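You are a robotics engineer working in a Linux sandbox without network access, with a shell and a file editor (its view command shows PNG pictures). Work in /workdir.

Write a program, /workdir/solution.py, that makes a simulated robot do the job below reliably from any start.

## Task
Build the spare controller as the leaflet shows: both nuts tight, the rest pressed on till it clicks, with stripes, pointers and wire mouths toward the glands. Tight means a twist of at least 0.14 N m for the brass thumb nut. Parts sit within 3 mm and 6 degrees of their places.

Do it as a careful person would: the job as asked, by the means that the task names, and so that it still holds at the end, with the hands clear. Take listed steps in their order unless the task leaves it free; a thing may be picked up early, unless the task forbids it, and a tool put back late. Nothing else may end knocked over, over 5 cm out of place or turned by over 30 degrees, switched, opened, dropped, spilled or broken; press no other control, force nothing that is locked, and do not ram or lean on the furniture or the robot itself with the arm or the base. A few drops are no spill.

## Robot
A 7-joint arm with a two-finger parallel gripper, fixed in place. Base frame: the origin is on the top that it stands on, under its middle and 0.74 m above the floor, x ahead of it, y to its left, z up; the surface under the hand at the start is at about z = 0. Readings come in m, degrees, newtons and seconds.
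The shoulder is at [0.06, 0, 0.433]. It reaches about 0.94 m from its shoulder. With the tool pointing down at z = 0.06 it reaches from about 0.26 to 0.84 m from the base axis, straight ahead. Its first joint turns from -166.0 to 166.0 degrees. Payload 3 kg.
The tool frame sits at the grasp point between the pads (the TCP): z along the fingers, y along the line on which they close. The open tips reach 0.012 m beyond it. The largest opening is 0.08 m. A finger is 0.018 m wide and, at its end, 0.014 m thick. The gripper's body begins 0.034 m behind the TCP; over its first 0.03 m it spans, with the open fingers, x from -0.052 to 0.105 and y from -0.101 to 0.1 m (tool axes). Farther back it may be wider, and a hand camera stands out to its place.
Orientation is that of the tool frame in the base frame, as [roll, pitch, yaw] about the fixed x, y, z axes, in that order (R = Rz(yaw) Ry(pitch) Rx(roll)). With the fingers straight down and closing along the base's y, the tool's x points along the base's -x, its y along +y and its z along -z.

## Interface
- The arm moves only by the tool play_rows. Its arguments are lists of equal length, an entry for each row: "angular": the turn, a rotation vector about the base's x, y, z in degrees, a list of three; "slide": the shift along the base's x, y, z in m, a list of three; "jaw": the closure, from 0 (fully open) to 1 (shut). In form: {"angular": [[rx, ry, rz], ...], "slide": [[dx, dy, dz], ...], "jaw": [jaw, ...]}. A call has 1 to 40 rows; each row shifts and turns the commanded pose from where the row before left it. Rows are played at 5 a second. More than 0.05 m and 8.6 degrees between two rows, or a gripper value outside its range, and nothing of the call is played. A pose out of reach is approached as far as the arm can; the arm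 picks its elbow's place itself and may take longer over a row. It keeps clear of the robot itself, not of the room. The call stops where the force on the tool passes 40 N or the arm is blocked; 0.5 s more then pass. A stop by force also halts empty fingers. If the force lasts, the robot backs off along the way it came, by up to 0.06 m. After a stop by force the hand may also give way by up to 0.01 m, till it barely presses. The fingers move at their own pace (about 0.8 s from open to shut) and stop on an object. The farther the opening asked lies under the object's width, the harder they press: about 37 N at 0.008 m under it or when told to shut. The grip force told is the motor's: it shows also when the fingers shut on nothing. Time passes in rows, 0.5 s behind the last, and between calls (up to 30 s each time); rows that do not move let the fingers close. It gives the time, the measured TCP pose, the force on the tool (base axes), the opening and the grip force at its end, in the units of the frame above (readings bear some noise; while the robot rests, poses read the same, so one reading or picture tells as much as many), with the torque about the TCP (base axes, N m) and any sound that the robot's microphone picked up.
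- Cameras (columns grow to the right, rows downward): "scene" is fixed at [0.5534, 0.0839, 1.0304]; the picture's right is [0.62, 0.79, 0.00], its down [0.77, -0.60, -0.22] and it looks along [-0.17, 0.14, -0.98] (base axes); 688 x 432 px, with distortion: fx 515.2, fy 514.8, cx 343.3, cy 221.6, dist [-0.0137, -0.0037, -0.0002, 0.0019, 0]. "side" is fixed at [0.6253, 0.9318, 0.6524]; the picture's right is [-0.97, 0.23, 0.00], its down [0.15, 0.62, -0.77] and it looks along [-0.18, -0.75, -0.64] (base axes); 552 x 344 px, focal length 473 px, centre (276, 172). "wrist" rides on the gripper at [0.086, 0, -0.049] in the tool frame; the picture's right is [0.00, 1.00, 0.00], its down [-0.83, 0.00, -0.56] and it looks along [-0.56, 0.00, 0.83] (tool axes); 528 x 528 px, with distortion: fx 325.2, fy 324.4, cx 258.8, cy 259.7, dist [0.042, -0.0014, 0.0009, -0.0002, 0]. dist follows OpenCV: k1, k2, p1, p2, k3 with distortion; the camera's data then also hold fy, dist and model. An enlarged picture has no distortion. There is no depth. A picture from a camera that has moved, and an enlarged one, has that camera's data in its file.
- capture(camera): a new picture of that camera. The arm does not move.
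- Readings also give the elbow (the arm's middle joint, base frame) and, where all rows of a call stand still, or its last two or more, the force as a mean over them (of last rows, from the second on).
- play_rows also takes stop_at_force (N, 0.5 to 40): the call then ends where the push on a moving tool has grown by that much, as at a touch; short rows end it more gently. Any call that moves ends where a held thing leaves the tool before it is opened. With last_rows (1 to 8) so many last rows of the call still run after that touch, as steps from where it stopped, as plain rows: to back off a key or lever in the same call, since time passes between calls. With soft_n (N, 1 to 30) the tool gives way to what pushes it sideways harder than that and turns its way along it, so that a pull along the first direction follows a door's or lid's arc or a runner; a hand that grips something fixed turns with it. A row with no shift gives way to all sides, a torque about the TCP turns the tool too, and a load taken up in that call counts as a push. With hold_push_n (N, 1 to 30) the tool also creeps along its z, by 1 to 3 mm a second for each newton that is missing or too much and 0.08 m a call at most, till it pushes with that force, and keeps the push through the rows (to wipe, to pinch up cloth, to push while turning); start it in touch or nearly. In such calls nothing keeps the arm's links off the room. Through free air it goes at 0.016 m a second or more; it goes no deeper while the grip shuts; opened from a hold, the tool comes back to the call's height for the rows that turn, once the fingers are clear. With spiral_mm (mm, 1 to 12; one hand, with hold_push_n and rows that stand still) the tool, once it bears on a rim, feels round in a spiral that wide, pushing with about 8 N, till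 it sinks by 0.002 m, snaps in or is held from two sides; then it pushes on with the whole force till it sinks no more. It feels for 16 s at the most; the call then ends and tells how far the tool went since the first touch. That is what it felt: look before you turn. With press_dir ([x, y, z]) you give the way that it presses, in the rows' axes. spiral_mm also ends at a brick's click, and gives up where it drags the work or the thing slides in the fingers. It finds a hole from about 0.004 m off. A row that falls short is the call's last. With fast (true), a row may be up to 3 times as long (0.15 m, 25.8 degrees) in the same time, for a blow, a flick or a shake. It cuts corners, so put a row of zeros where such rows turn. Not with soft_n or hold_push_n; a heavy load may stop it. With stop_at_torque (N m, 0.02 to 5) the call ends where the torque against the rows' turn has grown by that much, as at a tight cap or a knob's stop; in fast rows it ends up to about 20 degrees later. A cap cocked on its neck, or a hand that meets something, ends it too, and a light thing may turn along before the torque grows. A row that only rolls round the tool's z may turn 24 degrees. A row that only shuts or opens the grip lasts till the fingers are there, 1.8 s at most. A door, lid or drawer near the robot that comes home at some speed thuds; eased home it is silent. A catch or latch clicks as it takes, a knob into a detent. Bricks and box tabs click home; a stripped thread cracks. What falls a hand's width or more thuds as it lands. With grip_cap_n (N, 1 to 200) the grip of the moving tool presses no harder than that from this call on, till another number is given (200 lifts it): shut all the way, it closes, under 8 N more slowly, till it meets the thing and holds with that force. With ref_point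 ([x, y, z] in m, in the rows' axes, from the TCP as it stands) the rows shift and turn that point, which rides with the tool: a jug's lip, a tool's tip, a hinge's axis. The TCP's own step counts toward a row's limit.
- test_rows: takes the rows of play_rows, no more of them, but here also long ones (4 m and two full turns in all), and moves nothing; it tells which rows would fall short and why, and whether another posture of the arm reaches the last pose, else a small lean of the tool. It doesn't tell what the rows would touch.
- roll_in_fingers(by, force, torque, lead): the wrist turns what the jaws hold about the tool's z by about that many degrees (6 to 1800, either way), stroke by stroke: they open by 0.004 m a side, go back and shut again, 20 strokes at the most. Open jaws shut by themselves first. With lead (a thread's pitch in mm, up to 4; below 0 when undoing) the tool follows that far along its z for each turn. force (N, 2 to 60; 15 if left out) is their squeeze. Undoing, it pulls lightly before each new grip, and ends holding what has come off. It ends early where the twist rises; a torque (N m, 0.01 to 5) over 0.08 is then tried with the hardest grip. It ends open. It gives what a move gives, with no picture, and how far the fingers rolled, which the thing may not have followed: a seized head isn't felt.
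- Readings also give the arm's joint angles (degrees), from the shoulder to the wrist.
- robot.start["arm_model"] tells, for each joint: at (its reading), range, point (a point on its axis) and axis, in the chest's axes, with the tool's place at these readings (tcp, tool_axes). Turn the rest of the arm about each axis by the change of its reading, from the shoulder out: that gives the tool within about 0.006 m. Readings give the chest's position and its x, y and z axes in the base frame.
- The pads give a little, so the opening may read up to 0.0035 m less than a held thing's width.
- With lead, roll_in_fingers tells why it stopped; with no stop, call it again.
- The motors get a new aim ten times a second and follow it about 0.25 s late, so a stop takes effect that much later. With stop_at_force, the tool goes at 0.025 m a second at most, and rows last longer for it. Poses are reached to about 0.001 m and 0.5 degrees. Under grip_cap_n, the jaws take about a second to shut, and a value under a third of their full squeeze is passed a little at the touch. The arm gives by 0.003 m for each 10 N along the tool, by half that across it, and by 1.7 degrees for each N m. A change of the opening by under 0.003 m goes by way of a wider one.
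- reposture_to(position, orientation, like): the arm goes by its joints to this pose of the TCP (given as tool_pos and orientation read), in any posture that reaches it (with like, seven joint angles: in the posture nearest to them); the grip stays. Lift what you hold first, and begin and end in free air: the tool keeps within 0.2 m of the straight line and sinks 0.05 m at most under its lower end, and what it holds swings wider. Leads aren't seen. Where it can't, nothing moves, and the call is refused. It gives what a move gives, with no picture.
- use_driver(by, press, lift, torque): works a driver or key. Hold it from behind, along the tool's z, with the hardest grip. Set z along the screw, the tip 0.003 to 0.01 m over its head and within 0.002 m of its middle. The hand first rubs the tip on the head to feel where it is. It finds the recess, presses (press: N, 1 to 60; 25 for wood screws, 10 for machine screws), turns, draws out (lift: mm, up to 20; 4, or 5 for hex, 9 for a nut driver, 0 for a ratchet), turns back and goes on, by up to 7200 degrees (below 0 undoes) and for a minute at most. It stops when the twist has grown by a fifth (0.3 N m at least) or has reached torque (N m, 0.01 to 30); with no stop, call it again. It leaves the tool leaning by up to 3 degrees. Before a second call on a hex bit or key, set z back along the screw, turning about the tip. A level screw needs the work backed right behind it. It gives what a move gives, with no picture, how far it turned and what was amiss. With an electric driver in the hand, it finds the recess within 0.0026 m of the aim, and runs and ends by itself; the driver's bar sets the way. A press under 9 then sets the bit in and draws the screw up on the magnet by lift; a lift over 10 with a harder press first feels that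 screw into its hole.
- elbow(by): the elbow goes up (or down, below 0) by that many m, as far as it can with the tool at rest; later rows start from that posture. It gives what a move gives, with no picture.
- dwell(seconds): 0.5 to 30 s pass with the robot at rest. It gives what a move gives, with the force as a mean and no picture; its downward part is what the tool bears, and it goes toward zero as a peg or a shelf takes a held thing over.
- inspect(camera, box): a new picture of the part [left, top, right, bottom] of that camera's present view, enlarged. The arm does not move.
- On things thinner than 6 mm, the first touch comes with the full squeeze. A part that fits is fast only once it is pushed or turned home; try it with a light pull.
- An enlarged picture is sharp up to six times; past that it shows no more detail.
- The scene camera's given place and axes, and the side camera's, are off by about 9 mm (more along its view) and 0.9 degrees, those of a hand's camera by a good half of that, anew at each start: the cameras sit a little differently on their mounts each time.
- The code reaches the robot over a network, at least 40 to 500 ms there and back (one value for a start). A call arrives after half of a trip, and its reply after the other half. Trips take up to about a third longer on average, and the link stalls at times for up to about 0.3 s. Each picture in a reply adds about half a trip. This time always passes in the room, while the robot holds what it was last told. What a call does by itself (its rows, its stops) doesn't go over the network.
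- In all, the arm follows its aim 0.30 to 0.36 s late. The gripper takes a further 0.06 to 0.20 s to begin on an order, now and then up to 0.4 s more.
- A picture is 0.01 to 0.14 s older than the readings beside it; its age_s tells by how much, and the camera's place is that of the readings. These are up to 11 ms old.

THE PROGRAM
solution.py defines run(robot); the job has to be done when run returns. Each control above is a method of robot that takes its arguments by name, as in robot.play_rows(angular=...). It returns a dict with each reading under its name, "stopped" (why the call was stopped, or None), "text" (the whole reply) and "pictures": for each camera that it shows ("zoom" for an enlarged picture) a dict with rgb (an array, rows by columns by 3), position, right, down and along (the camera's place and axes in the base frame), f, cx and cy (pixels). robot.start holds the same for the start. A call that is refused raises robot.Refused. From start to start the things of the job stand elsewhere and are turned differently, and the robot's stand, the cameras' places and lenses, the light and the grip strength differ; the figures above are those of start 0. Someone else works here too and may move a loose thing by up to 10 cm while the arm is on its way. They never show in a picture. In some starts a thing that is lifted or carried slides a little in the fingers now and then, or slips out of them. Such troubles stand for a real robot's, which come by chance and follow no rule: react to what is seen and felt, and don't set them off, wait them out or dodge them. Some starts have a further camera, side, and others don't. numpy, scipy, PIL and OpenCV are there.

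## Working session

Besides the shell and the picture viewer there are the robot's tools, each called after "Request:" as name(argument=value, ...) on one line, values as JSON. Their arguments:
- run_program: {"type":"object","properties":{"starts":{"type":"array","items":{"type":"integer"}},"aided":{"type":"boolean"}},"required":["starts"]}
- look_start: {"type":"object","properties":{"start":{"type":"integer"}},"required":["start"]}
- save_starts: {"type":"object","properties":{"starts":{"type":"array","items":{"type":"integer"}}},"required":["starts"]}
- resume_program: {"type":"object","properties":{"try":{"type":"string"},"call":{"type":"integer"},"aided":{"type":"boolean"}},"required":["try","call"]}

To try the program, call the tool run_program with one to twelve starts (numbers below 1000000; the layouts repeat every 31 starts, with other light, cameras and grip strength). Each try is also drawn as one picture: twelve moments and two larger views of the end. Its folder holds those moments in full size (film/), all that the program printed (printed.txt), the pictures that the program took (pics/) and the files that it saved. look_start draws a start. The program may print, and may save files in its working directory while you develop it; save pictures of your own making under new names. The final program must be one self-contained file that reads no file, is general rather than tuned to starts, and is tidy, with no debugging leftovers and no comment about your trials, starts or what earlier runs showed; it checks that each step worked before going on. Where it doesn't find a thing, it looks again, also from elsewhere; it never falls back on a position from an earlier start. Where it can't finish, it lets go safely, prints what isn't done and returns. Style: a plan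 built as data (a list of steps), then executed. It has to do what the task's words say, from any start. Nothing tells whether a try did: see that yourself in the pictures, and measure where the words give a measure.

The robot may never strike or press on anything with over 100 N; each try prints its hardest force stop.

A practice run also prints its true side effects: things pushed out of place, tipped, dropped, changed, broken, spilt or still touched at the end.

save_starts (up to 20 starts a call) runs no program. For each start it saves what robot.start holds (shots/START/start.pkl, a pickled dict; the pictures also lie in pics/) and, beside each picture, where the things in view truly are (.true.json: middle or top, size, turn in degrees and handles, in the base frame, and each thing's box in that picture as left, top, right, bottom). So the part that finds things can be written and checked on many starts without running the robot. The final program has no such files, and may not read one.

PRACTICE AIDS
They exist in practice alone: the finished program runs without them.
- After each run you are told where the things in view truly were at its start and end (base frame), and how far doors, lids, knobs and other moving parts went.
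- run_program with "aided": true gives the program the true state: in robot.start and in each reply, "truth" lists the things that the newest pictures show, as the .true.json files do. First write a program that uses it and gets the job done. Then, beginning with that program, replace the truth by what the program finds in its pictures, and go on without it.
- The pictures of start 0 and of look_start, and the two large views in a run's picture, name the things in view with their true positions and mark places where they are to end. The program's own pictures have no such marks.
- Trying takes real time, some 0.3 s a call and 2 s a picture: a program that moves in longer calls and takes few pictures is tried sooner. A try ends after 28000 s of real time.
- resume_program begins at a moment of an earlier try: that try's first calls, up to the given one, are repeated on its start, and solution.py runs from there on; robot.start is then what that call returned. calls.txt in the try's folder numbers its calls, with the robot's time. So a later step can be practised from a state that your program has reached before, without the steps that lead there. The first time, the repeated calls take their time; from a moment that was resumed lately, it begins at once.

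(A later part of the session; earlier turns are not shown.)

```bash
cd /workdir && cat src/06_arm.py src/07_colour.py
```

```text
# ---------------------------------------------------------------- moving

class Trouble(Exception):
    """A step went otherwise than planned."""


class Arm:
    """The robot's controls, in mm and poses. Its load is the Hold on what it carries, if anything."""

    TUCKED = np.array([0, -17, 0, 152, 0, 45, 0])  # a posture high over the middle of the table
    TUCKS = np.array([0, 1, 1, 1, 1, 1, 0])
    STILL = np.zeros((1, 6))

    def __init__(self, robot):
        self.robot, self.kinematics, self.load, self.sounds = robot, Kinematics(robot.start), None, ""
        self.note(robot.start)
        self.aim, self.jaw, self.lens = self.pose, 0.0, robot.start["pictures"]["wrist"]
        self.mount = inverse(self.pose) @ camera_pose(self.lens)

    def note(self, reply):
        self.reply, self.pose = reply, pose_of(reply)
        self.joints = np.asarray(reply["joint angles"], float)
        self.opening = 1000 * reply["gripper_width"]
        self.sounds += " ".join(line for line in reply["text"].splitlines() if line.startswith("heard"))
        if self.load and self.opening < self.load.width - 4.5:
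            raise Trouble(f"the {self.load.kind.name} is no longer in the fingers")
        return reply

    def play(self, twists, **options):
        """Play rows; tell whether they ran to their end."""
        twists = np.asarray(twists, float)
        for rows in np.array_split(twists, np.ceil(len(twists) / 40)):
            reply = self.robot.play_rows(angular=rows[:, 3:].tolist(), slide=(rows[:, :3] / 1000).tolist(),
                                         jaw=[self.jaw] * len(rows), **options)
            self.aim = pose_of(reply) if reply["stopped"] else functools.reduce(nudged, rows, self.aim)
            if self.note(reply)["stopped"]:
                return False
        return True

    def glide(self, *goals, step=45.0, bend=8.0, rest=0, **options):
        """Move straight through the goals, by that many mm and degrees a row at most, then rest some rows."""
        twists = []
        for start, goal in zip((self.aim, *goals), goals):
            distance, turned = gap(start, goal)
            count = int(np.ceil(max(distance / step, turned / bend, 1)))
            twists += [twist_between(start, goal) / count] * count
        return self.play(np.r_[twists, self.STILL.repeat(rest, 0)], **options)

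    def rise(self, by, **options):
        return self.glide(shift(0, 0, by) @ self.aim, **options)

    def settle(self, goal, within=0.35):
        """Make up for what the hand falls beside a goal nearby."""
        for _ in range(5):
            error = twist_between(self.pose, goal)
            if np.linalg.norm(error[:2]) < within and abs(error[2]) < 1 and np.linalg.norm(error[3:]) < 0.4:
                break
            if not self.glide(nudged(self.aim, 0.8 * error), step=10, bend=3, rest=1):
                raise Trouble("the hand can't get to its place")

    def grip(self, opening, force=200):
        self.jaw = float(np.clip(1 - opening / 80, 0, 1))
        self.play(self.STILL, grip_cap_n=force)

    def points(self):
        """Points all over the hand and its load."""
        load = [apply(self.load.pose, self.load.kind.shape.edges.points[::6])] if self.load else []
        return np.concatenate([hand_points(self.opening), *load])

    def sweep(self, corners):
        """The tool's poses, about a row apart, along a path through these postures."""
        legs = [np.linspace(a, b, 2 + int(np.abs(b - a).max() / 1.5))[1:] for a, b in zip(corners, corners[1:])]
        poses = self.kinematics.forward(np.concatenate([[corners[0]], *legs]))[0]
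        turns = Rotation.from_matrix(poses[1:, :3, :3] @ poses[:-1, :3, :3].transpose(0, 2, 1)).magnitude()
        rows = np.maximum(np.linalg.norm(np.diff(poses[:, :3, 3], axis=0), axis=1) / 30, np.degrees(turns) / 5.5)
        return poses[np.r_[False, np.diff(np.floor(np.r_[0, np.cumsum(rows)])) > 0]]

    def route(self, goal, joints, terrain):
        """The clearest way to a goal, from the direct one to the one with the arm tucked up at both ends."""
        points, routes = self.points(), []
        for out, back in sorted(itertools.product((0, 0.08, 0.2, 0.45, 0.7, 1), repeat=2), key=sum):
            over = [end + share * self.TUCKS * (self.TUCKED - end) for end, share in ((self.joints, out), (joints, back))]
            poses = np.r_[self.sweep([self.joints, *over, joints]), [goal]]
            risk = terrain.depth(carried(poses, points), 10).sum()
            routes.append((risk + out + back, poses))
            if not risk:
                break
        return min(routes, key=lambda route: route[0])[1]

    def raise_elbow(self):
        try:
            self.note(self.robot.elbow(by=0.3))
        except self.robot.Refused:
            pass

    def travel(self, goal, terrain):
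        """Go through free air to a goal."""
        joints = self.kinematics.solve([goal])[0][0]
        for _ in range(3):
            arrived = self.glide(*self.route(goal, joints, terrain), rest=2)
            if not arrived and "force" in self.reply["stopped"]:
                raise Trouble("the hand met something on its way")
            if not arrived or np.abs(self.joints - joints).max() > 30:
                self.raise_elbow()
            if arrived:
                return
        raise Trouble("the arm can't get there")


# ---------------------------------------------------------------- colours and the search for poses

# How each paint looks beside the table's wood, in logarithms of (red / green, green / blue, lightness):
# the two ends of its range, its spread in hue and in lightness, and its share of a picture.
PAINTS = {
    "wood": ((0.025, 0.045, 0.1), (-0.03, -0.06, -0.3), 0.022, 0.2, 0.6),
    "paper": ((-0.03, -0.04, 0.1), (-0.06, -0.08, 0.1), 0.02, 0.3, 0.06),
    "pale": ((-0.14, -0.12, 0.2), (-0.125, -0.125, -0.2), 0.02, 0.2, 0.12),
    "grey": ((-0.09, -0.18, 0.1), (-0.085, -0.16, -0.15), 0.02, 0.2, 0.04),
    "black": ((-0.09, -0.15, -0.9), (-0.08, -0.15, -0.45), 0.03, 0.15, 0.01),
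    "white": ((-0.085, -0.14, 0.4), (-0.085, -0.14, 0.8), 0.03, 0.2, 0.005),
    "steel": ((-0.09, -0.14, 0.4), (-0.02, -0.04, -0.05), 0.04, 0.25, 0.005),
    "blue": ((-0.45, -0.42, -0.1), (-0.19, -0.26, -0.1), 0.04, 0.4, 0.03),
    "green": ((-0.62, 0.19, 0.0), (-0.28, 0.0, 0.0), 0.04, 0.45, 0.005),
    "yellow": ((0.02, 1.0, 0.2), (-0.03, 0.4, 0.2), 0.05, 0.45, 0.003),
    "brass": ((0.14, 0.5, 0.0), (0.1, 0.22, 0.0), 0.04, 0.45, 0.003),
    "orange": ((0.43, 0.53, 0.0), (0.27, 0.1, 0.0), 0.04, 0.45, 0.003),
}
CHANNEL = {paint: channel for channel, paint in enumerate([*PAINTS, "not wood", "any", "shown"])}
TONE_LOW, TONE_STEP, TONE_COUNTS = np.array([-0.9, -0.7, -1.6]), np.array([0.01, 0.0125, 0.1]), (160, 180, 30)
ODDS = 50  # log odds are kept as whole numbers, that many to the unit


def tones(rgb):
    red, green, blue = np.moveaxis(np.log(rgb + np.float32(4)), -1, 0)
    return np.stack([red - green, green - blue, (red + green + blue) / 3], -1)


def wood_hue(views):
    """The commonest warm hue in these views."""
    hues = np.concatenate([tones(view.blurred(2))[view.usable > 0][::7, :2] for view in views])
    warm = hues[hues.sum(1) > np.percentile(hues.sum(1), 55)]
    hue = np.median(warm, 0)
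    for _ in range(5):
        hue = hues[np.linalg.norm(hues - hue, axis=1) < 0.05].mean(0)
    return hue


@functools.cache
def odds_table():
    """For each step of tone, the log odds of each channel."""
    table = np.zeros((*TONE_COUNTS, len(CHANNEL)), np.int8)
    for sheet, red in zip(table, range(TONE_COUNTS[0])):
        tone, densities = np.dstack([np.full(TONE_COUNTS[1:], red), *np.indices(TONE_COUNTS[1:])]) * TONE_STEP + TONE_LOW, []
        for one, other, hue_spread, light_spread, _ in PAINTS.values():
            spread = np.array([hue_spread, hue_spread, light_spread])
            off, span = (tone - one) / spread, np.subtract(other, one) / spread
            off -= np.clip(off @ span / (span @ span), 0, 1)[..., None] * span
            volume = 15.7 * spread.prod() * (1 + np.linalg.norm(span) / 2.5)
            densities.append((1 + (off ** 2).sum(2) / 12) ** -7.5 / volume)
        overall = np.dstack(densities) @ [paint[-1] for paint in PAINTS.values()] + 0.02
        odds = np.minimum(np.log(np.dstack(densities) / overall[..., None] + 0.1), 2.3)
        sheet[:] = np.round(ODDS * np.dstack([odds, np.minimum(-0.7 - odds[..., 0], 1.2), 0 * overall, overall > 0]))
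    return table


def judge_paints(view, wood, scale):
    """Give each pixel the log odds of each paint; scale is the pixels for each mm of what is looked at."""
    image = view.blurred(0.7)
    tone = tones(image)
    coarse = cv2.resize(40 * tone[..., 2], None, fx=0.25 / scale, fy=0.25 / scale, interpolation=cv2.INTER_AREA)
    around = cv2.medianBlur(np.pad(coarse.astype(np.uint8), 8, "reflect"), 17)[8:-8, 8:-8].astype(np.float32)
    tone[..., 2] -= cv2.resize(around, tuple(view.size)) / 40
    steps = np.clip((tone - np.r_[wood, 0] - TONE_LOW) / TONE_STEP + 0.5, 0, np.subtract(TONE_COUNTS, 1)).astype(int)
    odds = odds_table()[steps[..., 0], steps[..., 1], steps[..., 2]]
    glare = (image > 247).any(2)
    odds[glare, :len(PAINTS)] = np.maximum(odds[glare, :len(PAINTS)], 0)
    odds[glare, CHANNEL["black"]], odds[glare, CHANNEL["not wood"]] = -ODDS, 0
    odds[view.usable == 0] = 0
    view.paint_odds, view.range = odds, view.focus / scale


def paint_scores(skin, poses, views, others=()):
    """How well the views' colours bear out a shape at each pose, for each of its samples.

    What the others (placed shapes) hide from a view doesn't count."""
    poses = np.asarray(poses)
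    scores = np.zeros((len(poses), len(skin.points)), np.float32)
    points = np.float32(np.c_[skin.points, np.ones(len(skin.points))].T)
    for view in views:
        eyes = np.einsum("nji,nj->ni", poses[:, :3, :3], view.eye - poses[:, :3, 3])
        facing = np.maximum(0, np.float32(unit(eyes - skin.points.mean(0))) @ skin.normals.T)
        for (shape, place), n in itertools.product(others, range(len(poses))):
            back, front = inverse(place), np.flatnonzero(facing[n])
            lifted = apply(back @ poses[n], skin.points[front] + 0.2 * skin.normals[front])
            facing[n, front] *= ~shape.hides(lifted, apply(back, view.eye))
        cameras = np.float32(view.lens @ (inverse(view.pose) @ poses)[:, :3]).transpose(1, 0, 2)
        across, down, depth = (cameras.reshape(-1, 4) @ points).reshape(3, len(poses), -1)
        near = 1 / np.maximum(depth, 1)
        columns, rows = (np.clip(one * near + 0.5, 0, int(most) - 1).astype(np.int32) for one, most in zip((across, down), view.size))
        odds = view.paint_odds.take((rows * int(view.size[0]) + columns) * len(CHANNEL) + skin.channels)
        scores += facing * np.minimum(np.float32(view.range) * near, 1.3) ** 2 * odds
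    return scores * (skin.area / ODDS / len(views))


@functools.cache
def painted_skin(shape, count):
    """About that many samples on a shape's faces, each with its paint's channel."""
    area = len(shape.skin(3.0).points) * 9.0 / count
    skin = shape.skin(float(np.sqrt(area)))
    return SimpleNamespace(points=skin.points.astype(np.float32), normals=skin.normals.astype(np.float32),
                           channels=np.int32([CHANNEL[paint] for paint in skin.paints]), area=area)


def likeness(shape, pose, views, others=()):
    """For each paint of a placed shape, its mean log odds over what the views show of it."""
    skin, others = painted_skin(shape, 3000), [(shape, pose), *others]
    plain = SimpleNamespace(**{**vars(skin), "channels": np.full_like(skin.channels, CHANNEL["shown"])})
    scores, shown = (np.bincount(skin.channels, paint_scores(one, [pose], views, others)[0], len(CHANNEL)) for one in (skin, plain))
    return dict(zip(CHANNEL, scores / (shown + 10)))


def jiggled(poses, middle, twists):
    """Each pose shifted, and turned about the shape's middle, by its twist."""
    moved = poses.copy()
    moved[:, :3, :3] = Rotation.from_rotvec(twists[:, 3:], degrees=True).as_matrix() @ poses[:, :3, :3]
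    moved[:, :3, 3] += twists[:, :3] + (poses[:, :3, :3] - moved[:, :3, :3]) @ middle
    return moved


def climb(shape, poses, views, spread, keep, count=400, rounds=10, tries=12):
    """Move the best of these poses to where the colours bear them out most; best first."""
    skin, chance = painted_skin(shape, count), np.random.default_rng(0)
    scores = paint_scores(skin, poses, views).sum(1)
    for kept, size in zip(np.geomspace(*keep, rounds).round().astype(int), np.geomspace(1, 0.2, rounds)):
        best = np.argsort(-scores)[:kept]
        poses, scores = poses[best], scores[best]
        twists = chance.normal(size=(len(poses), tries, 6)) * spread * size
        twists[:, 0] = 0
        moved = jiggled(poses.repeat(tries, 0), shape.middle, twists.reshape(-1, 6))
        results = paint_scores(skin, moved, views).sum(1).reshape(-1, tries)
        poses, scores = moved[results.argmax(1) + tries * np.arange(len(poses))], results.max(1)
    best = np.argsort(-scores)
    return poses[best], scores[best]


def peaks(views, paint, middle, reach, levels, width, least):
    """Places within reach of the middle where the views agree on a patch of that paint; best first."""
    step = width / 4
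    corner, cells = np.asarray(middle[:2]) - reach, int(2 * reach / step) + 1
    sums = np.zeros((len(levels), cells, cells, 2), np.float32)
    for view in views:
        box = (2 * round(0.35 * width * view.focus / view.range) + 1,) * 2
        odds = cv2.blur(cv2.blur(np.maximum(view.paint_odds[..., CHANNEL[paint]] / np.float32(ODDS), -1), box), box)
        image = np.dstack([odds * view.usable, view.usable]).astype(np.float32)
        for total, level in zip(sums, levels):
            grid = view.lens @ view.pose[:3, :3].T @ np.c_[X * step, Y * step, np.r_[corner, level] - view.eye]
            total += cv2.warpPerspective(image, grid, (cells, cells), flags=cv2.INTER_LINEAR | cv2.WARP_INVERSE_MAP)
    strengths = (sums[..., 0] - 0.5) / (sums[..., 1] + 0.5)
    strength = cv2.GaussianBlur(strengths.max(0), (0, 0), 0.7)
    rows, columns = np.nonzero((strength == cv2.dilate(strength, np.ones((7, 7)))) & (strength > least))
    found = [(strength[r, c], np.r_[corner + (c * step, r * step), levels[strengths[:, r, c].argmax()]])
             for r, c in zip(rows, columns)]
    return sorted(found, key=lambda peak: -peak[0])


@functools.cache
def with_surround(kind):
    """A flat thing's shape on a patch of bare table."""
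    shape = kind.shape
    patches = [oblong(*shape.middle[:2], *(shape.high - shape.low)[:2] + wider) for wider in (24, 0)]
    return Shape(shape.solids + [mark(patches[0], 0.1, "wood"), mark(patches[1], 0.12, "any")])


LEVEL = np.array([1, 1, 0, 0, 0, 1])  # the ways in which a thing can move on the table


def find_flat(kind, views, places):
    """The best pose, flat on the table near one of these places, and its edges' support."""
    shape, middle, guesses, fits = with_surround(kind), kind.centre * (1, 1, 0), [], []
    for place in places:
        showing = sorted((view for view in views if view.shows(place)), key=lambda view: -view.scale(place))[:6]
        poses = np.array([flat(*place[:2], yaw) @ shift(-middle) for yaw in range(0, 360, 15)])
        poses, scores = climb(shape, poses, showing, 14 * LEVEL, (12, 1), 700)
        guesses.append((scores[0], poses[0], showing))
    for _, guess, showing in sorted(guesses, key=lambda guess: -guess[0]):
        if len(fits) < 4 and all(gap(guess, pose)[0] > 30 for pose, _ in fits):
            ways = []
            for pose in (guess, guess @ shift(middle) @ turn(Z * 180) @ shift(-middle)):
                pose = climb(shape, pose[None], showing, 5 * LEVEL, (1, 1), 2500, 8, 20)[0][0]
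                pose, support = fit_edges(kind.shape, pose, showing, (5, 3, 2, 1.5), 5 * LEVEL + 1e-3)
                paints = likeness(kind.shape, pose, showing)
                ways.append((sum(paints.values()) + 10 * support.mean(), pose, support.mean() * (paints[kind.paint] > 0)))
            fits.append(max(ways, key=lambda way: way[0])[1:])
    return max(fits, key=lambda fit: fit[1], default=(None, 0.0))


def find_leaflet(views, case):
    """The pose of the leaflet that stands behind the case."""
    around = [mark(oblong(0, 20, 480, 100), 0.1, "wood"), mark(oblong(0, 40, 422, 80), 0.12, "any")]
    poses = np.array([case @ flat(x, y, yaw) for x in range(-100, 161, 40) for y in range(110, 221, 15) for yaw in (-8, 0, 8)])
    pose = climb(Shape(LEAFLET.shape.solids + around), poses, views, np.array([8, 8, 0, 0, 0, 2]), (12, 2), 2500)[0][0]
    fits = [fit_edges(LEAFLET.shape, pose @ shift(x, 0, 0), views, (10, 6, 3), 10 * LEVEL + 1e-3) for x in (-28, -14, 0, 14, 28)]
    return max(fits, key=lambda fit: fit[1].mean())[0]


def calibrate(pose, views, nominal):
    """The case's pose and the camera's mount that make these views of the case agree."""
    corners, spread = CASE_BLOCK.corners, np.array([5, 5, 5, 0, 0, 1])
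    seen = [apply(climb(CASE_BLOCK, pose[None], [view], spread, (1, 1), 5000, 16, 24)[0][0], corners) for view in views]
    wanted = [(view.project(points), view.shows(points) / view.scale(pose[:3, 3])) for view, points in zip(views, seen)]

    def misses(twists):
        for view in views:
            view.pose = view.tool @ nudged(nominal, twists[6:])
        points = apply(nudged(pose, twists[:6] * LEVEL), corners)
        errors = [(view.project(points) - pixels) * weights[:, None] for view, (pixels, weights) in zip(views, wanted)]
        return np.r_[np.ravel(errors), twists / np.r_[[20] * 6, 2, 2, 2, 0.2, 0.2, 0.2]]

    twists = least_squares(misses, np.zeros(12), loss="soft_l1").x
    misses(twists)
    pose, mount = nudged(pose, twists[:6] * LEVEL), nudged(nominal, twists[6:])
    return fit_mount(CASE.shape, pose, views, mount, nominal, (2.2, 1.8, 1.4, 1, 0.7), 10 * LEVEL + 1e-3)


CUBE_TURNS = np.array([turn(rotvec) for rotvec in Rotation.create_group("O").as_rotvec(degrees=True)])
ROUND_TURNS = np.array([turn(X * flip) @ turn(Z * spin) for flip in (0, 180) for spin in range(0, 360, 5)])
FACE_TURNS = np.array([turn(Z * yaw) @ cube for yaw in range(0, 90, 15) for cube in CUBE_TURNS])
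ANY_TURNS = np.array([turn(rotvec) for rotvec in Rotation.random(500, 0).as_rotvec(degrees=True)])


def unlikeness(kind, a, b):
    """The least angle between two poses of a part, allowing for its symmetry."""
    if not kind.alike:
        return angle(a[:3, 2], b[:3, 2])
    return min(gap(a @ turn(Z * spin), b)[1] for spin in range(0, 360, kind.alike))


def distinct(kind, poses, count, apart=25):
    chosen = []
    for pose in poses:
        if len(chosen) < count and all(unlikeness(kind, pose, other) > apart for other in chosen):
            chosen.append(pose)
    return chosen


def guess_part(kind, views, place, ground):
    """Poses near a place that the colours bear out, resting on the ground or any way up, and the best score."""
    shape, spread = kind.shape, np.array([2.5, 2.5, 2.5, 14, 14, 14])
    resting = shift(place) @ FACE_TURNS @ shift(-kind.centre)
    resting[:, 2, 3] += ground - carried(resting, shape.corners)[..., 2].min(1)
    resting, scores = climb(shape, resting, views, spread * LEVEL, (70, 12), 300, 9, 8)
    free = np.r_[resting, shift(place) @ ANY_TURNS @ shift(-kind.centre)]
    free, more = climb(shape, free, views, spread, (80, 6), 300, 14, 10)
    return distinct(kind, resting, 3), distinct(kind, free, 2), max(scores[0], more[0])


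def settled(kind, pose):
    """The pose set exactly on a face or flank if it nearly lies so, and the ways it may then still move."""
    up = pose[2, :3]
    rests = [Z, -Z, unit(up * (1, 1, 0))] if kind.is_round else [*np.eye(3), *-np.eye(3)]
    rest = max(rests, key=lambda rest: rest @ up)
    if angle(rest, up) > 7:
        return None, None
    by = unit(np.cross(pose[:3, :3] @ rest, Z)) * angle(rest, up)
    rolls = kind.is_round and rest[2] == 0
    return jiggled(pose[None], kind.centre, np.r_[0, 0, 0, by][None])[0], (1, 1, 1, 10 if rolls else 1e-3, 1e-3, 10)


def judge_part(kind, views, pose, others, ground):
    """A part's pose refined on its edges, with how well it fits."""
    shape = kind.shape
    fits = [(*fit_edges(shape, pose, views, (2, 1.3, 0.9), (2, 2, 2, 10, 10, 10), others=others), 1.0)]
    rest, spread = settled(kind, fits[0][0])
    if rest is not None and abs(apply(rest, shape.corners)[:, 2].min() - ground) < 2.5:
        axes = turn(Z * heading(rest[:3, 2]))[:3, :3]
        fits.append((*fit_edges(shape, rest, views, (1.3, 0.9), spread, axes, others), 1.3))
    pose, support, trust = max(fits, key=lambda fit: fit[1].mean() * fit[2])
    trust *= 0.6 if apply(pose, shape.corners)[:, 2].min() < ground - 3 else 1
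    colour = paint_scores(painted_skin(shape, 5000), [pose], views, [(shape, pose), *others]).sum()
    worth = colour * np.sqrt(max(0.0, (support - 0.12).sum()) * shape.spacing / len(views) * trust)
    return SimpleNamespace(kind=kind, pose=pose, support=support.mean(), colour=colour, worth=worth)


def find_part(kinds, views, place, others, ground):
    """The best fits of parts of these kinds near a place; best first."""
    guesses, fits = {kind: guess_part(kind, views, place, ground) for kind in kinds}, []
    for kind, (resting, free, score) in guesses.items():
        if score > max(0, 0.8 * max(guess[2] for guess in guesses.values())):
            first = [judge_part(kind, views, pose, others, ground) for pose in distinct(kind, resting + free, 5, 8)]
            best = max(first, key=lambda fit: fit.worth).pose
            turned = best @ shift(kind.centre) @ (ROUND_TURNS if kind.is_round else CUBE_TURNS) @ shift(-kind.centre)
            jitter = np.array([0.3, 0.3, 0.3, 1, 1, 1]) * (1 if kind.is_round else 3)
            turned = climb(kind.shape, turned, views, jitter, (24, 12), 2500, 3, 6)[0]
            fits += first + [judge_part(kind, views, pose, others, ground)
                             for pose in distinct(kind, [best, *turned], 4, 12)[1:]]
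    for best in sorted(fits, key=lambda fit: -fit.worth)[:1]:
        longer = [(kind, (kind.size[0] - best.kind.size[0]) / 2) for kind in kinds if kind.size[1:] == best.kind.size[1:]]
        fits += [judge_part(kind, views, best.pose @ shift(side * by, 0, 0), others, ground)
                 for kind, by in longer if by for side in (-1, 1)]
    return sorted(fits, key=lambda fit: -fit.worth)
```

```bash
cd /workdir && cat src/08_scene.py dev/hook.py dev/p1.py dev/e.py
```

```text
# ---------------------------------------------------------------- what is where

class Thing:
    def __init__(self, kind, pose):
        self.kind, self.pose = kind, pose

    @property
    def centre(self):
        return apply(self.pose, self.kind.centre)

    @property
    def placed(self):
        return self.kind.shape, self.pose


class Bench:
    """What wide views tell of the table: where it is, where it is bare, and how high unknown things may be."""

    STEP = 5

    def __init__(self, views, things):
        rows, columns = np.indices(np.array(Terrain.CELLS) // self.STEP)
        self.places = np.dstack([columns + 0.5, rows + 0.5, 0 * rows]) * self.STEP + np.r_[Terrain.CORNER, 0]
        verdicts = [self.verdict(view, things) for view in views]
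        wooden, unknown = self.votes(views, verdicts, self.places)
        self.bare = (wooden >= 2) & (wooden > 2 * unknown)
        standing = self.opened(unknown > wooden, 3)
        self.top = cv2.blur(np.float32(wooden > unknown) - 1.5 * np.float32(standing), (51, 51)) > 0.02
        heights = 140 * np.float32(self.opened(standing, 6))  # shiny things mirror the wood and seem too low
        for level in range(10, 281, 10):
            heights[standing] = np.maximum(heights[standing], level)
            wooden, unknown = self.votes(views, verdicts, self.places[standing] + Z * level)
            standing[standing] = unknown > wooden
        self.heights = cv2.resize(heights, Terrain.CELLS[::-1], interpolation=cv2.INTER_NEAREST)

    @staticmethod
    def opened(mask, size):
        return cv2.morphologyEx(np.uint8(mask), cv2.MORPH_OPEN, np.ones((size, size), np.uint8)) > 0

    @staticmethod
    def verdict(view, things):
        """For each pixel: 1 where it shows wood, -1 where it shows something unknown, else 0."""
        wooden = cv2.medianBlur(np.uint8(view.paint_odds[..., CHANNEL["wood"]] > -0.7 * ODDS), 5) > 0
        known = np.any([view.covered(thing.kind.shape.solids, thing.pose, 3) for thing in things], 0)
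        return np.where(known, 0, np.where(wooden, 1, -1)) * view.usable

    @staticmethod
    def votes(views, verdicts, points):
        said = np.array([view.read(verdict, points) for view, verdict in zip(views, verdicts)])
        return (said > 0).sum(0), (said < 0).sum(0)

    def holds(self, point):
        column, row = ((point[:2] - Terrain.CORNER) // self.STEP).astype(int)
        return self.top[np.clip(row, 0, len(self.top) - 1), np.clip(column, 0, self.top.shape[1] - 1)]

    def forget(self, point, radius):
        """What stands at that point has become known."""
        cv2.circle(self.heights, (point[:2] - Terrain.CORNER).astype(int).tolist(), int(radius), 0.0, -1)


class Scene:
    """The things on the table, as the hand's camera finds them."""

    LOOKS = np.array([pointing_down(side, tilt) for side in range(0, 360, 30) for tilt in (-20, 0, 20)]).repeat(4, 0)
    SIGHTS = np.tile([(0, -0.45), (0, 0.05), (0.45, -0.3), (-0.45, -0.3)], (36, 1))  # past the fingers
    LEVELS = np.arange(4, 50, 3)

    def __init__(self, arm):
        self.arm, self.mount, self.chance = arm, arm.mount, np.random.default_rng(0)
        self.things, self.wide = [Thing(PLATE, np.eye(4))], []
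        self.wood = self.bench = self.case = None

    def of(self, *kinds):
        return [thing for thing in self.things if thing.kind in kinds]

    def add(self, kind, pose):
        thing = Thing(kind, pose)
        self.things.append(thing)
        return thing

    def around(self, point, reach=70, but=None):
        """The placed shapes that may hide something near a point."""
        return [thing.placed for thing in self.things if thing is not but
                and thing.kind.shape.distance(apply(inverse(thing.pose), [point]), reach)[0] < reach]

    def terrain(self, *without, ground=0.0):
        return Terrain([(thing.kind.bulk, thing.pose) for thing in self.things if thing not in without], ground)

    def airspace(self, floor):
        """The terrain with the unknown things in it, and nowhere lower than the floor."""
        return self.terrain(ground=np.maximum(self.bench.heights, floor) if self.bench else 275)

    def go(self, goal, floor=45):
        """Lift the hand clear of what is under it and take it to the goal."""
        arm = self.arm
        buried = self.terrain(ground=floor).depth(apply(arm.pose, arm.points()), 10)
        if buried > 2:
            arm.rise(min(buried + 3, 140), step=15)
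        arm.travel(goal, self.airspace(floor))

    def picture(self, target=None, field=None, fringe=4.0):
        """A view from where the hand is: all that it shows, or that many mm around the target."""
        arm, lens = self.arm, self.arm.lens
        if field is None:
            reply = arm.robot.capture(camera="wrist")
        else:
            seen, size = apply(inverse(arm.pose @ self.mount), target), np.array(lens["rgb"].shape[1::-1])
            half = min(lens["f"] * field / 2 / seen[2], size.min() / 2 - 1)
            middle = np.clip((lens["cx"], lens["cy"]) + lens["f"] * seen[:2] / seen[2], half, size - 1 - half)
            reply = arm.robot.inspect(camera="wrist", box=np.r_[middle - half, middle + half].astype(int).tolist())
        picture = next(iter(reply["pictures"].values()))
        view = View(picture, camera_pose(picture) @ inverse(arm.mount), self.mount)
        for side in (0, 180):
            finger = view.tool @ turn(Z * side) @ shift(0, arm.opening / 2, 0)
            view.usable[view.covered(FINGER.solids, finger, fringe * view.focus / 100)] = 0
        if target is not None:
            judge_paints(view, self.wood, view.scale(target))
        return view

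    def look(self, target, count, distance, field=None, slant=35, spin=0):
        """Views of a place from that many sides; with spin, the hand is also turned between them."""
        arm, tools = self.arm, self.LOOKS.copy()
        room = max(0.78 - field / 2 / distance, 0) if field else 0.2
        sights = unit(np.c_[np.clip(self.SIGHTS, -room, room), np.ones(len(tools))])
        rays = np.einsum("nij,nj->ni", (tools @ self.mount)[:, :3, :3], sights)
        tools[:, :3, 3] = target - rays * distance - tools[:, :3, :3] @ self.mount[:3, 3]
        joints, costs = arm.kinematics.solve(tools)
        costs += self.airspace(130).depth(carried(tools, arm.points()), 10)
        near = [part for part in self.of(*PARTS) if np.linalg.norm(part.centre - target) < 12]
        line = target - rays[:, None] * np.arange(8, distance, 3)[:, None]
        costs += np.minimum(self.terrain(*near).depth(line, 0), 15) / 3
        costs += np.abs(np.degrees(np.arccos(-rays[:, 2])) - slant) / 10 + 0.5 * self.chance.random(len(tools))
        views = []
        while len(views) < count and costs.min() < 40:
            best = (costs + np.minimum(np.abs(joints - arm.joints).max(1) / 30, 6)).argmin()
            apart = np.degrees(np.arccos(np.clip(rays @ rays[best], -1, 1)))
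            costs += np.maximum(0, 1.65 * slant - apart) / 6 + spin * np.maximum(0, tools[:, :3, 0] @ tools[best, :3, 0])
            costs[best] = np.inf
            self.go(tools[best], 130)
            views.append(self.picture(target, field))
        return views

    def survey(self):
        """Wide views from high up, all round the arm's reach."""
        views, along = [], unit(np.array([110 + 60 * self.chance.random(), 0, -480]))
        bearings = np.linspace(-87.5, 87.5, 8) + self.chance.uniform(-6, 6)
        for bearing in bearings[::1 if heading(self.arm.pose[:3, 3]) < 0 else -1]:
            right, camera = unit(np.cross(-Y * np.sign(bearing), along)), shift(400, 0, 480)
            camera[:3, :3] = np.c_[right, np.cross(along, right), along]
            self.go(turn(Z * bearing) @ camera @ inverse(self.mount))
            views.append(self.picture())
        self.wood = wood_hue(views) if self.wood is None else self.wood
        for view in views:
            judge_paints(view, self.wood, view.focus / 480)
        return views

    def survey_site(self):
        """Wide views of the table around the case."""
        targets = apply(self.case.pose, [(x, -60, 0) for x in (-300, -60, 180, 420)])
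        targets = sorted(targets, key=lambda target: np.linalg.norm(target - self.arm.pose[:3, 3]))
        return [view for target in targets for view in self.look(target, 2, 450, slant=20)]

    def claim(self, views, things):
        """Keep what known things cover from being taken for something new."""
        for view, thing in itertools.product(views, things):
            solids, grown = thing.kind.shape.solids, view.focus / view.range
            if thing.kind in (LEAFLET, PLATE):
                view.paint_odds[view.covered(solids, thing.pose)] = 0
            for paint in ("black", "green", "yellow", "brass", "orange", "grey"):
                own = [solid for solid in solids if solid.paint == paint or (solid.paint, paint) == ("any", "black")]
                if own:
                    odds = view.paint_odds[..., CHANNEL[paint]]
                    np.minimum(odds, -ODDS // 5, out=odds, where=view.covered(own, thing.pose, grown))

    def find_case(self):
        """Find the case and the leaflet, and from the case learn how the camera sits on the hand."""
        for _ in range(3):
            self.things, self.bench, self.wide = self.of(PLATE), None, self.survey()
            places = [place for _, place in peaks(self.wide, "pale", (300, 0), 700, [10], 80, 0.5)]
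            pose, support = find_flat(CASE, self.wide, places[:12])
            if support < 0.05:
                continue
            self.case, leaflet = self.add(CASE, pose), self.add(LEAFLET, find_leaflet(self.wide, pose))
            self.wide += self.survey_site()
            self.bench = Bench(self.wide, self.things)
            close = self.look(self.case.centre, 4, 300, 300, spin=3)
            showing = [view for view in self.wide if view.shows(pose[:3, 3])]
            pose, mount, support = calibrate(pose, close + showing[:4], self.arm.mount)
            if support > 0.12 and likeness(CASE.shape, pose, close)["black"] > 0:
                self.case.pose, self.mount, self.wide = pose, mount, self.wide + close
                for view in self.wide:
                    view.pose = view.tool @ mount
                leaflet.pose = find_leaflet(self.wide, pose)
                return
        raise Trouble("the case wasn't found")

    def find_lying(self, kind, views, width):
        """Add a flat thing that these views show on the table, if they do."""
        found = peaks(views, kind.paint, self.case.centre, 750, [4], width, -0.3)
        pose, support = find_flat(kind, views, [place for _, place in found if self.bench.holds(place)][:8])
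        if support > 0.16:
            self.claim(views, [self.add(kind, pose)])
        return support > 0.16

    def study(self, place, paint):
        """Look closely at a place and add the part of that paint that lies there, if there is one."""
        views = self.look(place, 3, 250, 130)
        self.claim(views, self.things)
        found = peaks(views, paint, place, 36, self.LEVELS, 12, 0.3) if len(views) > 1 else []
        if not found:
            return None
        place = max(found, key=lambda peak: peak[0] - np.linalg.norm(peak[1][:2] - place[:2]) / 30)[1]
        ground = self.terrain().under(place + np.c_[circle(0, 0, 18, 12), np.zeros(12)], 0).min()
        others = self.around(place)
        fits = find_part([kind for kind in PARTS if kind.paint == paint], views, place, others, ground * (ground > 1))
        if not fits or fits[0].support < 0.2 or likeness(fits[0].kind.shape, fits[0].pose, views, others)[paint] < 0.5:
            return None
        part = Thing(fits[0].kind, fits[0].pose)
        if any(thing.kind.shape.distance(apply(inverse(thing.pose), [part.centre]))[0] < 2
               for thing in self.things if thing.kind not in PARTS):
            return None
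        self.things = [thing for thing in self.things if np.linalg.norm(thing.centre - part.centre) > 8
                       or thing.kind not in PARTS] + [part]
        self.bench.forget(part.centre, part.kind.shape.radius + 12)
        self.claim(self.wide, [part])
        return part

    def pursue(self, kind, count):
        """Study the likeliest places in the wide views until that many parts of a kind are known."""
        misses = []
        while len(self.of(kind)) < count and len(misses) < 3:
            found = peaks(self.wide, kind.paint, self.case.centre, 750, self.LEVELS[::3], 12, -0.2)
            places = [place for _, place in found if self.bench.holds(place) and np.hypot(*place[:2]) < 960
                      and all(np.linalg.norm(place[:2] - missed[:2]) > 20 for missed in misses)]
            if not places:
                break
            known = len(self.things)
            if not self.study(places[0], kind.paint) or len(self.things) == known:
                misses.append(places[0])
        return len(self.of(kind)) >= count

    def take_stock(self, wanted):
        """Find the case, the board, the holders and so many parts of each kind, as far as they show."""
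        self.find_case()
        self.claim(self.wide, self.things)
        for kind, width in ((BOARD, 70), (LONG_HOLDER, 40), (SHORT_HOLDER, 40)):
            self.find_lying(kind, self.wide, width)
        self.bench = Bench(self.wide, self.things)
        for kind, count in wanted.items():
            self.pursue(kind, count)


# ======== development only
import pickle,time
np.set_printoptions(precision=2,suppress=True,linewidth=200)
LOG=[]; TRUTH={}
NAMES={'capacitor':'capac','relay':'relay','fuse':'blade fuse','2-way plug':'two-way','3-way plug':'three-way','4-way plug':'four-way','knob':'control knob','thumb nut':'thumb nut','circuit board':'circuit b','short holder':'short parts','long holder':'long parts'}
class Spy:
    def __init__(s,r): s.r=r; s.start=r.start; s.Refused=r.Refused; s.n=0; s.truth=[]; s.t=0
    def __getattr__(s,name):
        f=getattr(s.r,name)
        def call(**k):
            s.n+=1; r=f(**k); s.t=r.get('t',s.t)
            if name in('capture','inspect'):
                s.truth=r.get('truth') or []
                for t in s.truth:
                    if 'centre' in t: TRUTH[t['name'],tuple(np.round(t['centre'],2))]=t
                p=dict(list(r['pictures'].values())[0]); p['rgb']=cv2.imencode('.png',p['rgb'])[1]
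                LOG.append(dict(n=s.n,pic=p,tool=pose_of(r) if 'tool_pos' in r else None,truth=s.truth,w=r.get('gripper_width')))
            return r
        return call
def say(*a): print(f'[{SPY.n} {SPY.t:.0f}]',*a,flush=True)
def versus(kind,pose):
    T=[t for t in SPY.truth if NAMES.get(kind.name,'??') in t['name'] and 'centre' in t]
    if not T: return 'no truth'
    c=apply(pose,kind.shape.middle); t=min(T,key=lambda t:np.linalg.norm(np.array(t['centre'])*1000-c))
    dy=(heading(pose[:3,0])-t['yaw']+180)%360-180; dy=0 if not kind.alike else (dy+90)%180-90 if kind.alike==180 else dy
    return f"err {(c-np.array(t['centre'])*1000).round(1)} yaw {dy:.0f} tilt {angle(pose[:3,2],Z):.0f}/{t['tilt']}"
def wrap(owner,name,after):
    f=owner[name] if isinstance(owner,dict) else getattr(owner,name)
    def g(*a,**k):
        r=f(*a,**k); after(r,*a,**k); return r
    if isinstance(owner,dict): owner[name]=g
    else: setattr(owner,name,g)
def dump(scene,**more):
    pickle.dump(dict(log=LOG,truth=list(TRUTH.values()),nominal=scene.arm.mount,mount=scene.mount,wood=scene.wood,heights=scene.bench and scene.bench.heights[::5,::5],bare=scene.bench and scene.bench.bare,things=[(t.kind.name,t.pose) for t in scene.things],start={k:v for k,v in SPY.start.items() if k!='pictures'},**more),open('log.pkl','wb'))
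LAST=[0]
wrap(globals(),'calibrate',lambda r,p,v,n: say('calibrate',round(r[2],3),twist_between(n,r[1]).round(1),round(heading(r[0][:3,0]),1)))
wrap(globals(),'find_flat',lambda r,k,*a: r[1]<(.08 if k is CASE else .2) and say('flat',k.name,round(r[1],2)))
wrap(globals(),'likeness',lambda r,*a: LAST.__setitem__(0,r))
def st(r,s,place,paint):
    v=r and versus(r.kind,r.pose)
    if r:
        import re; x=[float(u) for u in re.findall(r'-?\d+\.?\d*',v)]
        if len(x)==6 and np.linalg.norm(np.array(x[:3])-(0,0,.6))<1.8 and abs(x[3])<4 and abs(x[4]-x[5])<3 and LAST[0][paint]>1: return
    say('study',paint,place.round(),r and (r.kind.name,v),round(LAST[0][paint],2))
wrap(Scene,'study',st)
ELB=[]
def travel(f):
    def g(s):
        j=s.joints.copy(); p=s.pose; t=SPY.t; f(s); ELB.append((j.round(),s.joints.round(),np.round(gap(p,s.pose),1),round(SPY.t-t,1),s.reply['stopped']))
    return g
Arm.raise_elbow=travel(Arm.raise_elbow)
wrap(Arm,'glide',lambda r,s,*a,**k: r or say('stopped',s.reply['stopped'][:100],s.joints.round()))
def run(robot):
    global SPY
    SPY=Spy(robot); arm=Arm(SPY); scene=Scene(arm); W={CAPACITOR:2,KNOB:2,NUT:2,RELAY:1,FUSE:1,**{k:1 for k in PLUGS.values()}}
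    try: scene.take_stock(W)
    finally:
        dump(scene); say('missing',[k.name for k,n in {**W,BOARD:1,LONG_HOLDER:1,SHORT_HOLDER:1}.items() if len(scene.of(k))!=n],len(LOG),'elbow',len(ELB))
import sys; sys.path.insert(0,'/workdir/dev')
from tools import *
use(globals())
import time
KINDS={k.name:k for k in (CASE,BOARD,SHORT_HOLDER,LONG_HOLDER,LEAFLET,PLATE,*PARTS)}
NAMES={'capacitor':'capac','relay':'relay','fuse':'blade fuse','2-way plug':'two-way','3-way plug':'three-way','4-way plug':'four-way','knob':'control knob','thumb nut':'thumb nut','circuit board':'circuit b','short holder':'short parts','long holder':'long parts'}
def grid(ims,n,s):
    ims=[cv2.resize(i,(s,s),interpolation=cv2.INTER_AREA) for i in ims]; ims+=[ims[0]*0]*(-len(ims)%n)
    return np.vstack([np.hstack(ims[i:i+n]) for i in range(0,len(ims),n)])
def view_of(D,i,fringe=4.):
    l=D['log'][i]; p=dict(l['pic']); p['rgb']=cv2.imdecode(p['rgb'],1); v=View(p,camera_pose(p)@inverse(D['nominal']),D['mount'])
    for s in (0,180): v.usable[v.covered(FINGER.solids,v.tool@turn(Z*s)@shift(0,(l['w'] if l['w'] is not None else .08)*500,0),fringe*v.focus/100)]=0
    return v
class FakeArm:
    def __init__(s,D): s.kinematics=Kinematics(D['start']); s.mount=D['nominal']; s.load=None; s.joints=np.array(D['start']['joint angles']); s.pose=pose_of(D['start'])
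def scene_of(D,wide=True):
    S=Scene(FakeArm(D)); S.mount=D['mount']; S.wood=D['wood']; S.things=[Thing(KINDS[n],p) for n,p in D['things']]; S.case=S.of(CASE)[0]
    if wide:
        S.wide=[view_of(D,i) for i in range(20)]
        for i,v in enumerate(S.wide): judge_paints(v,S.wood,v.focus/(480 if i<8 else 400 if i<16 else 280))
        fixed=[t for t in S.things if t.kind not in PARTS]; S.claim(S.wide,fixed); S.bench=Bench(S.wide,fixed)
    return S
def truths(D,kind): return [np.array(t['centre'])*1000 for t in D['truth'] if NAMES[kind.name] in t['name']]
```

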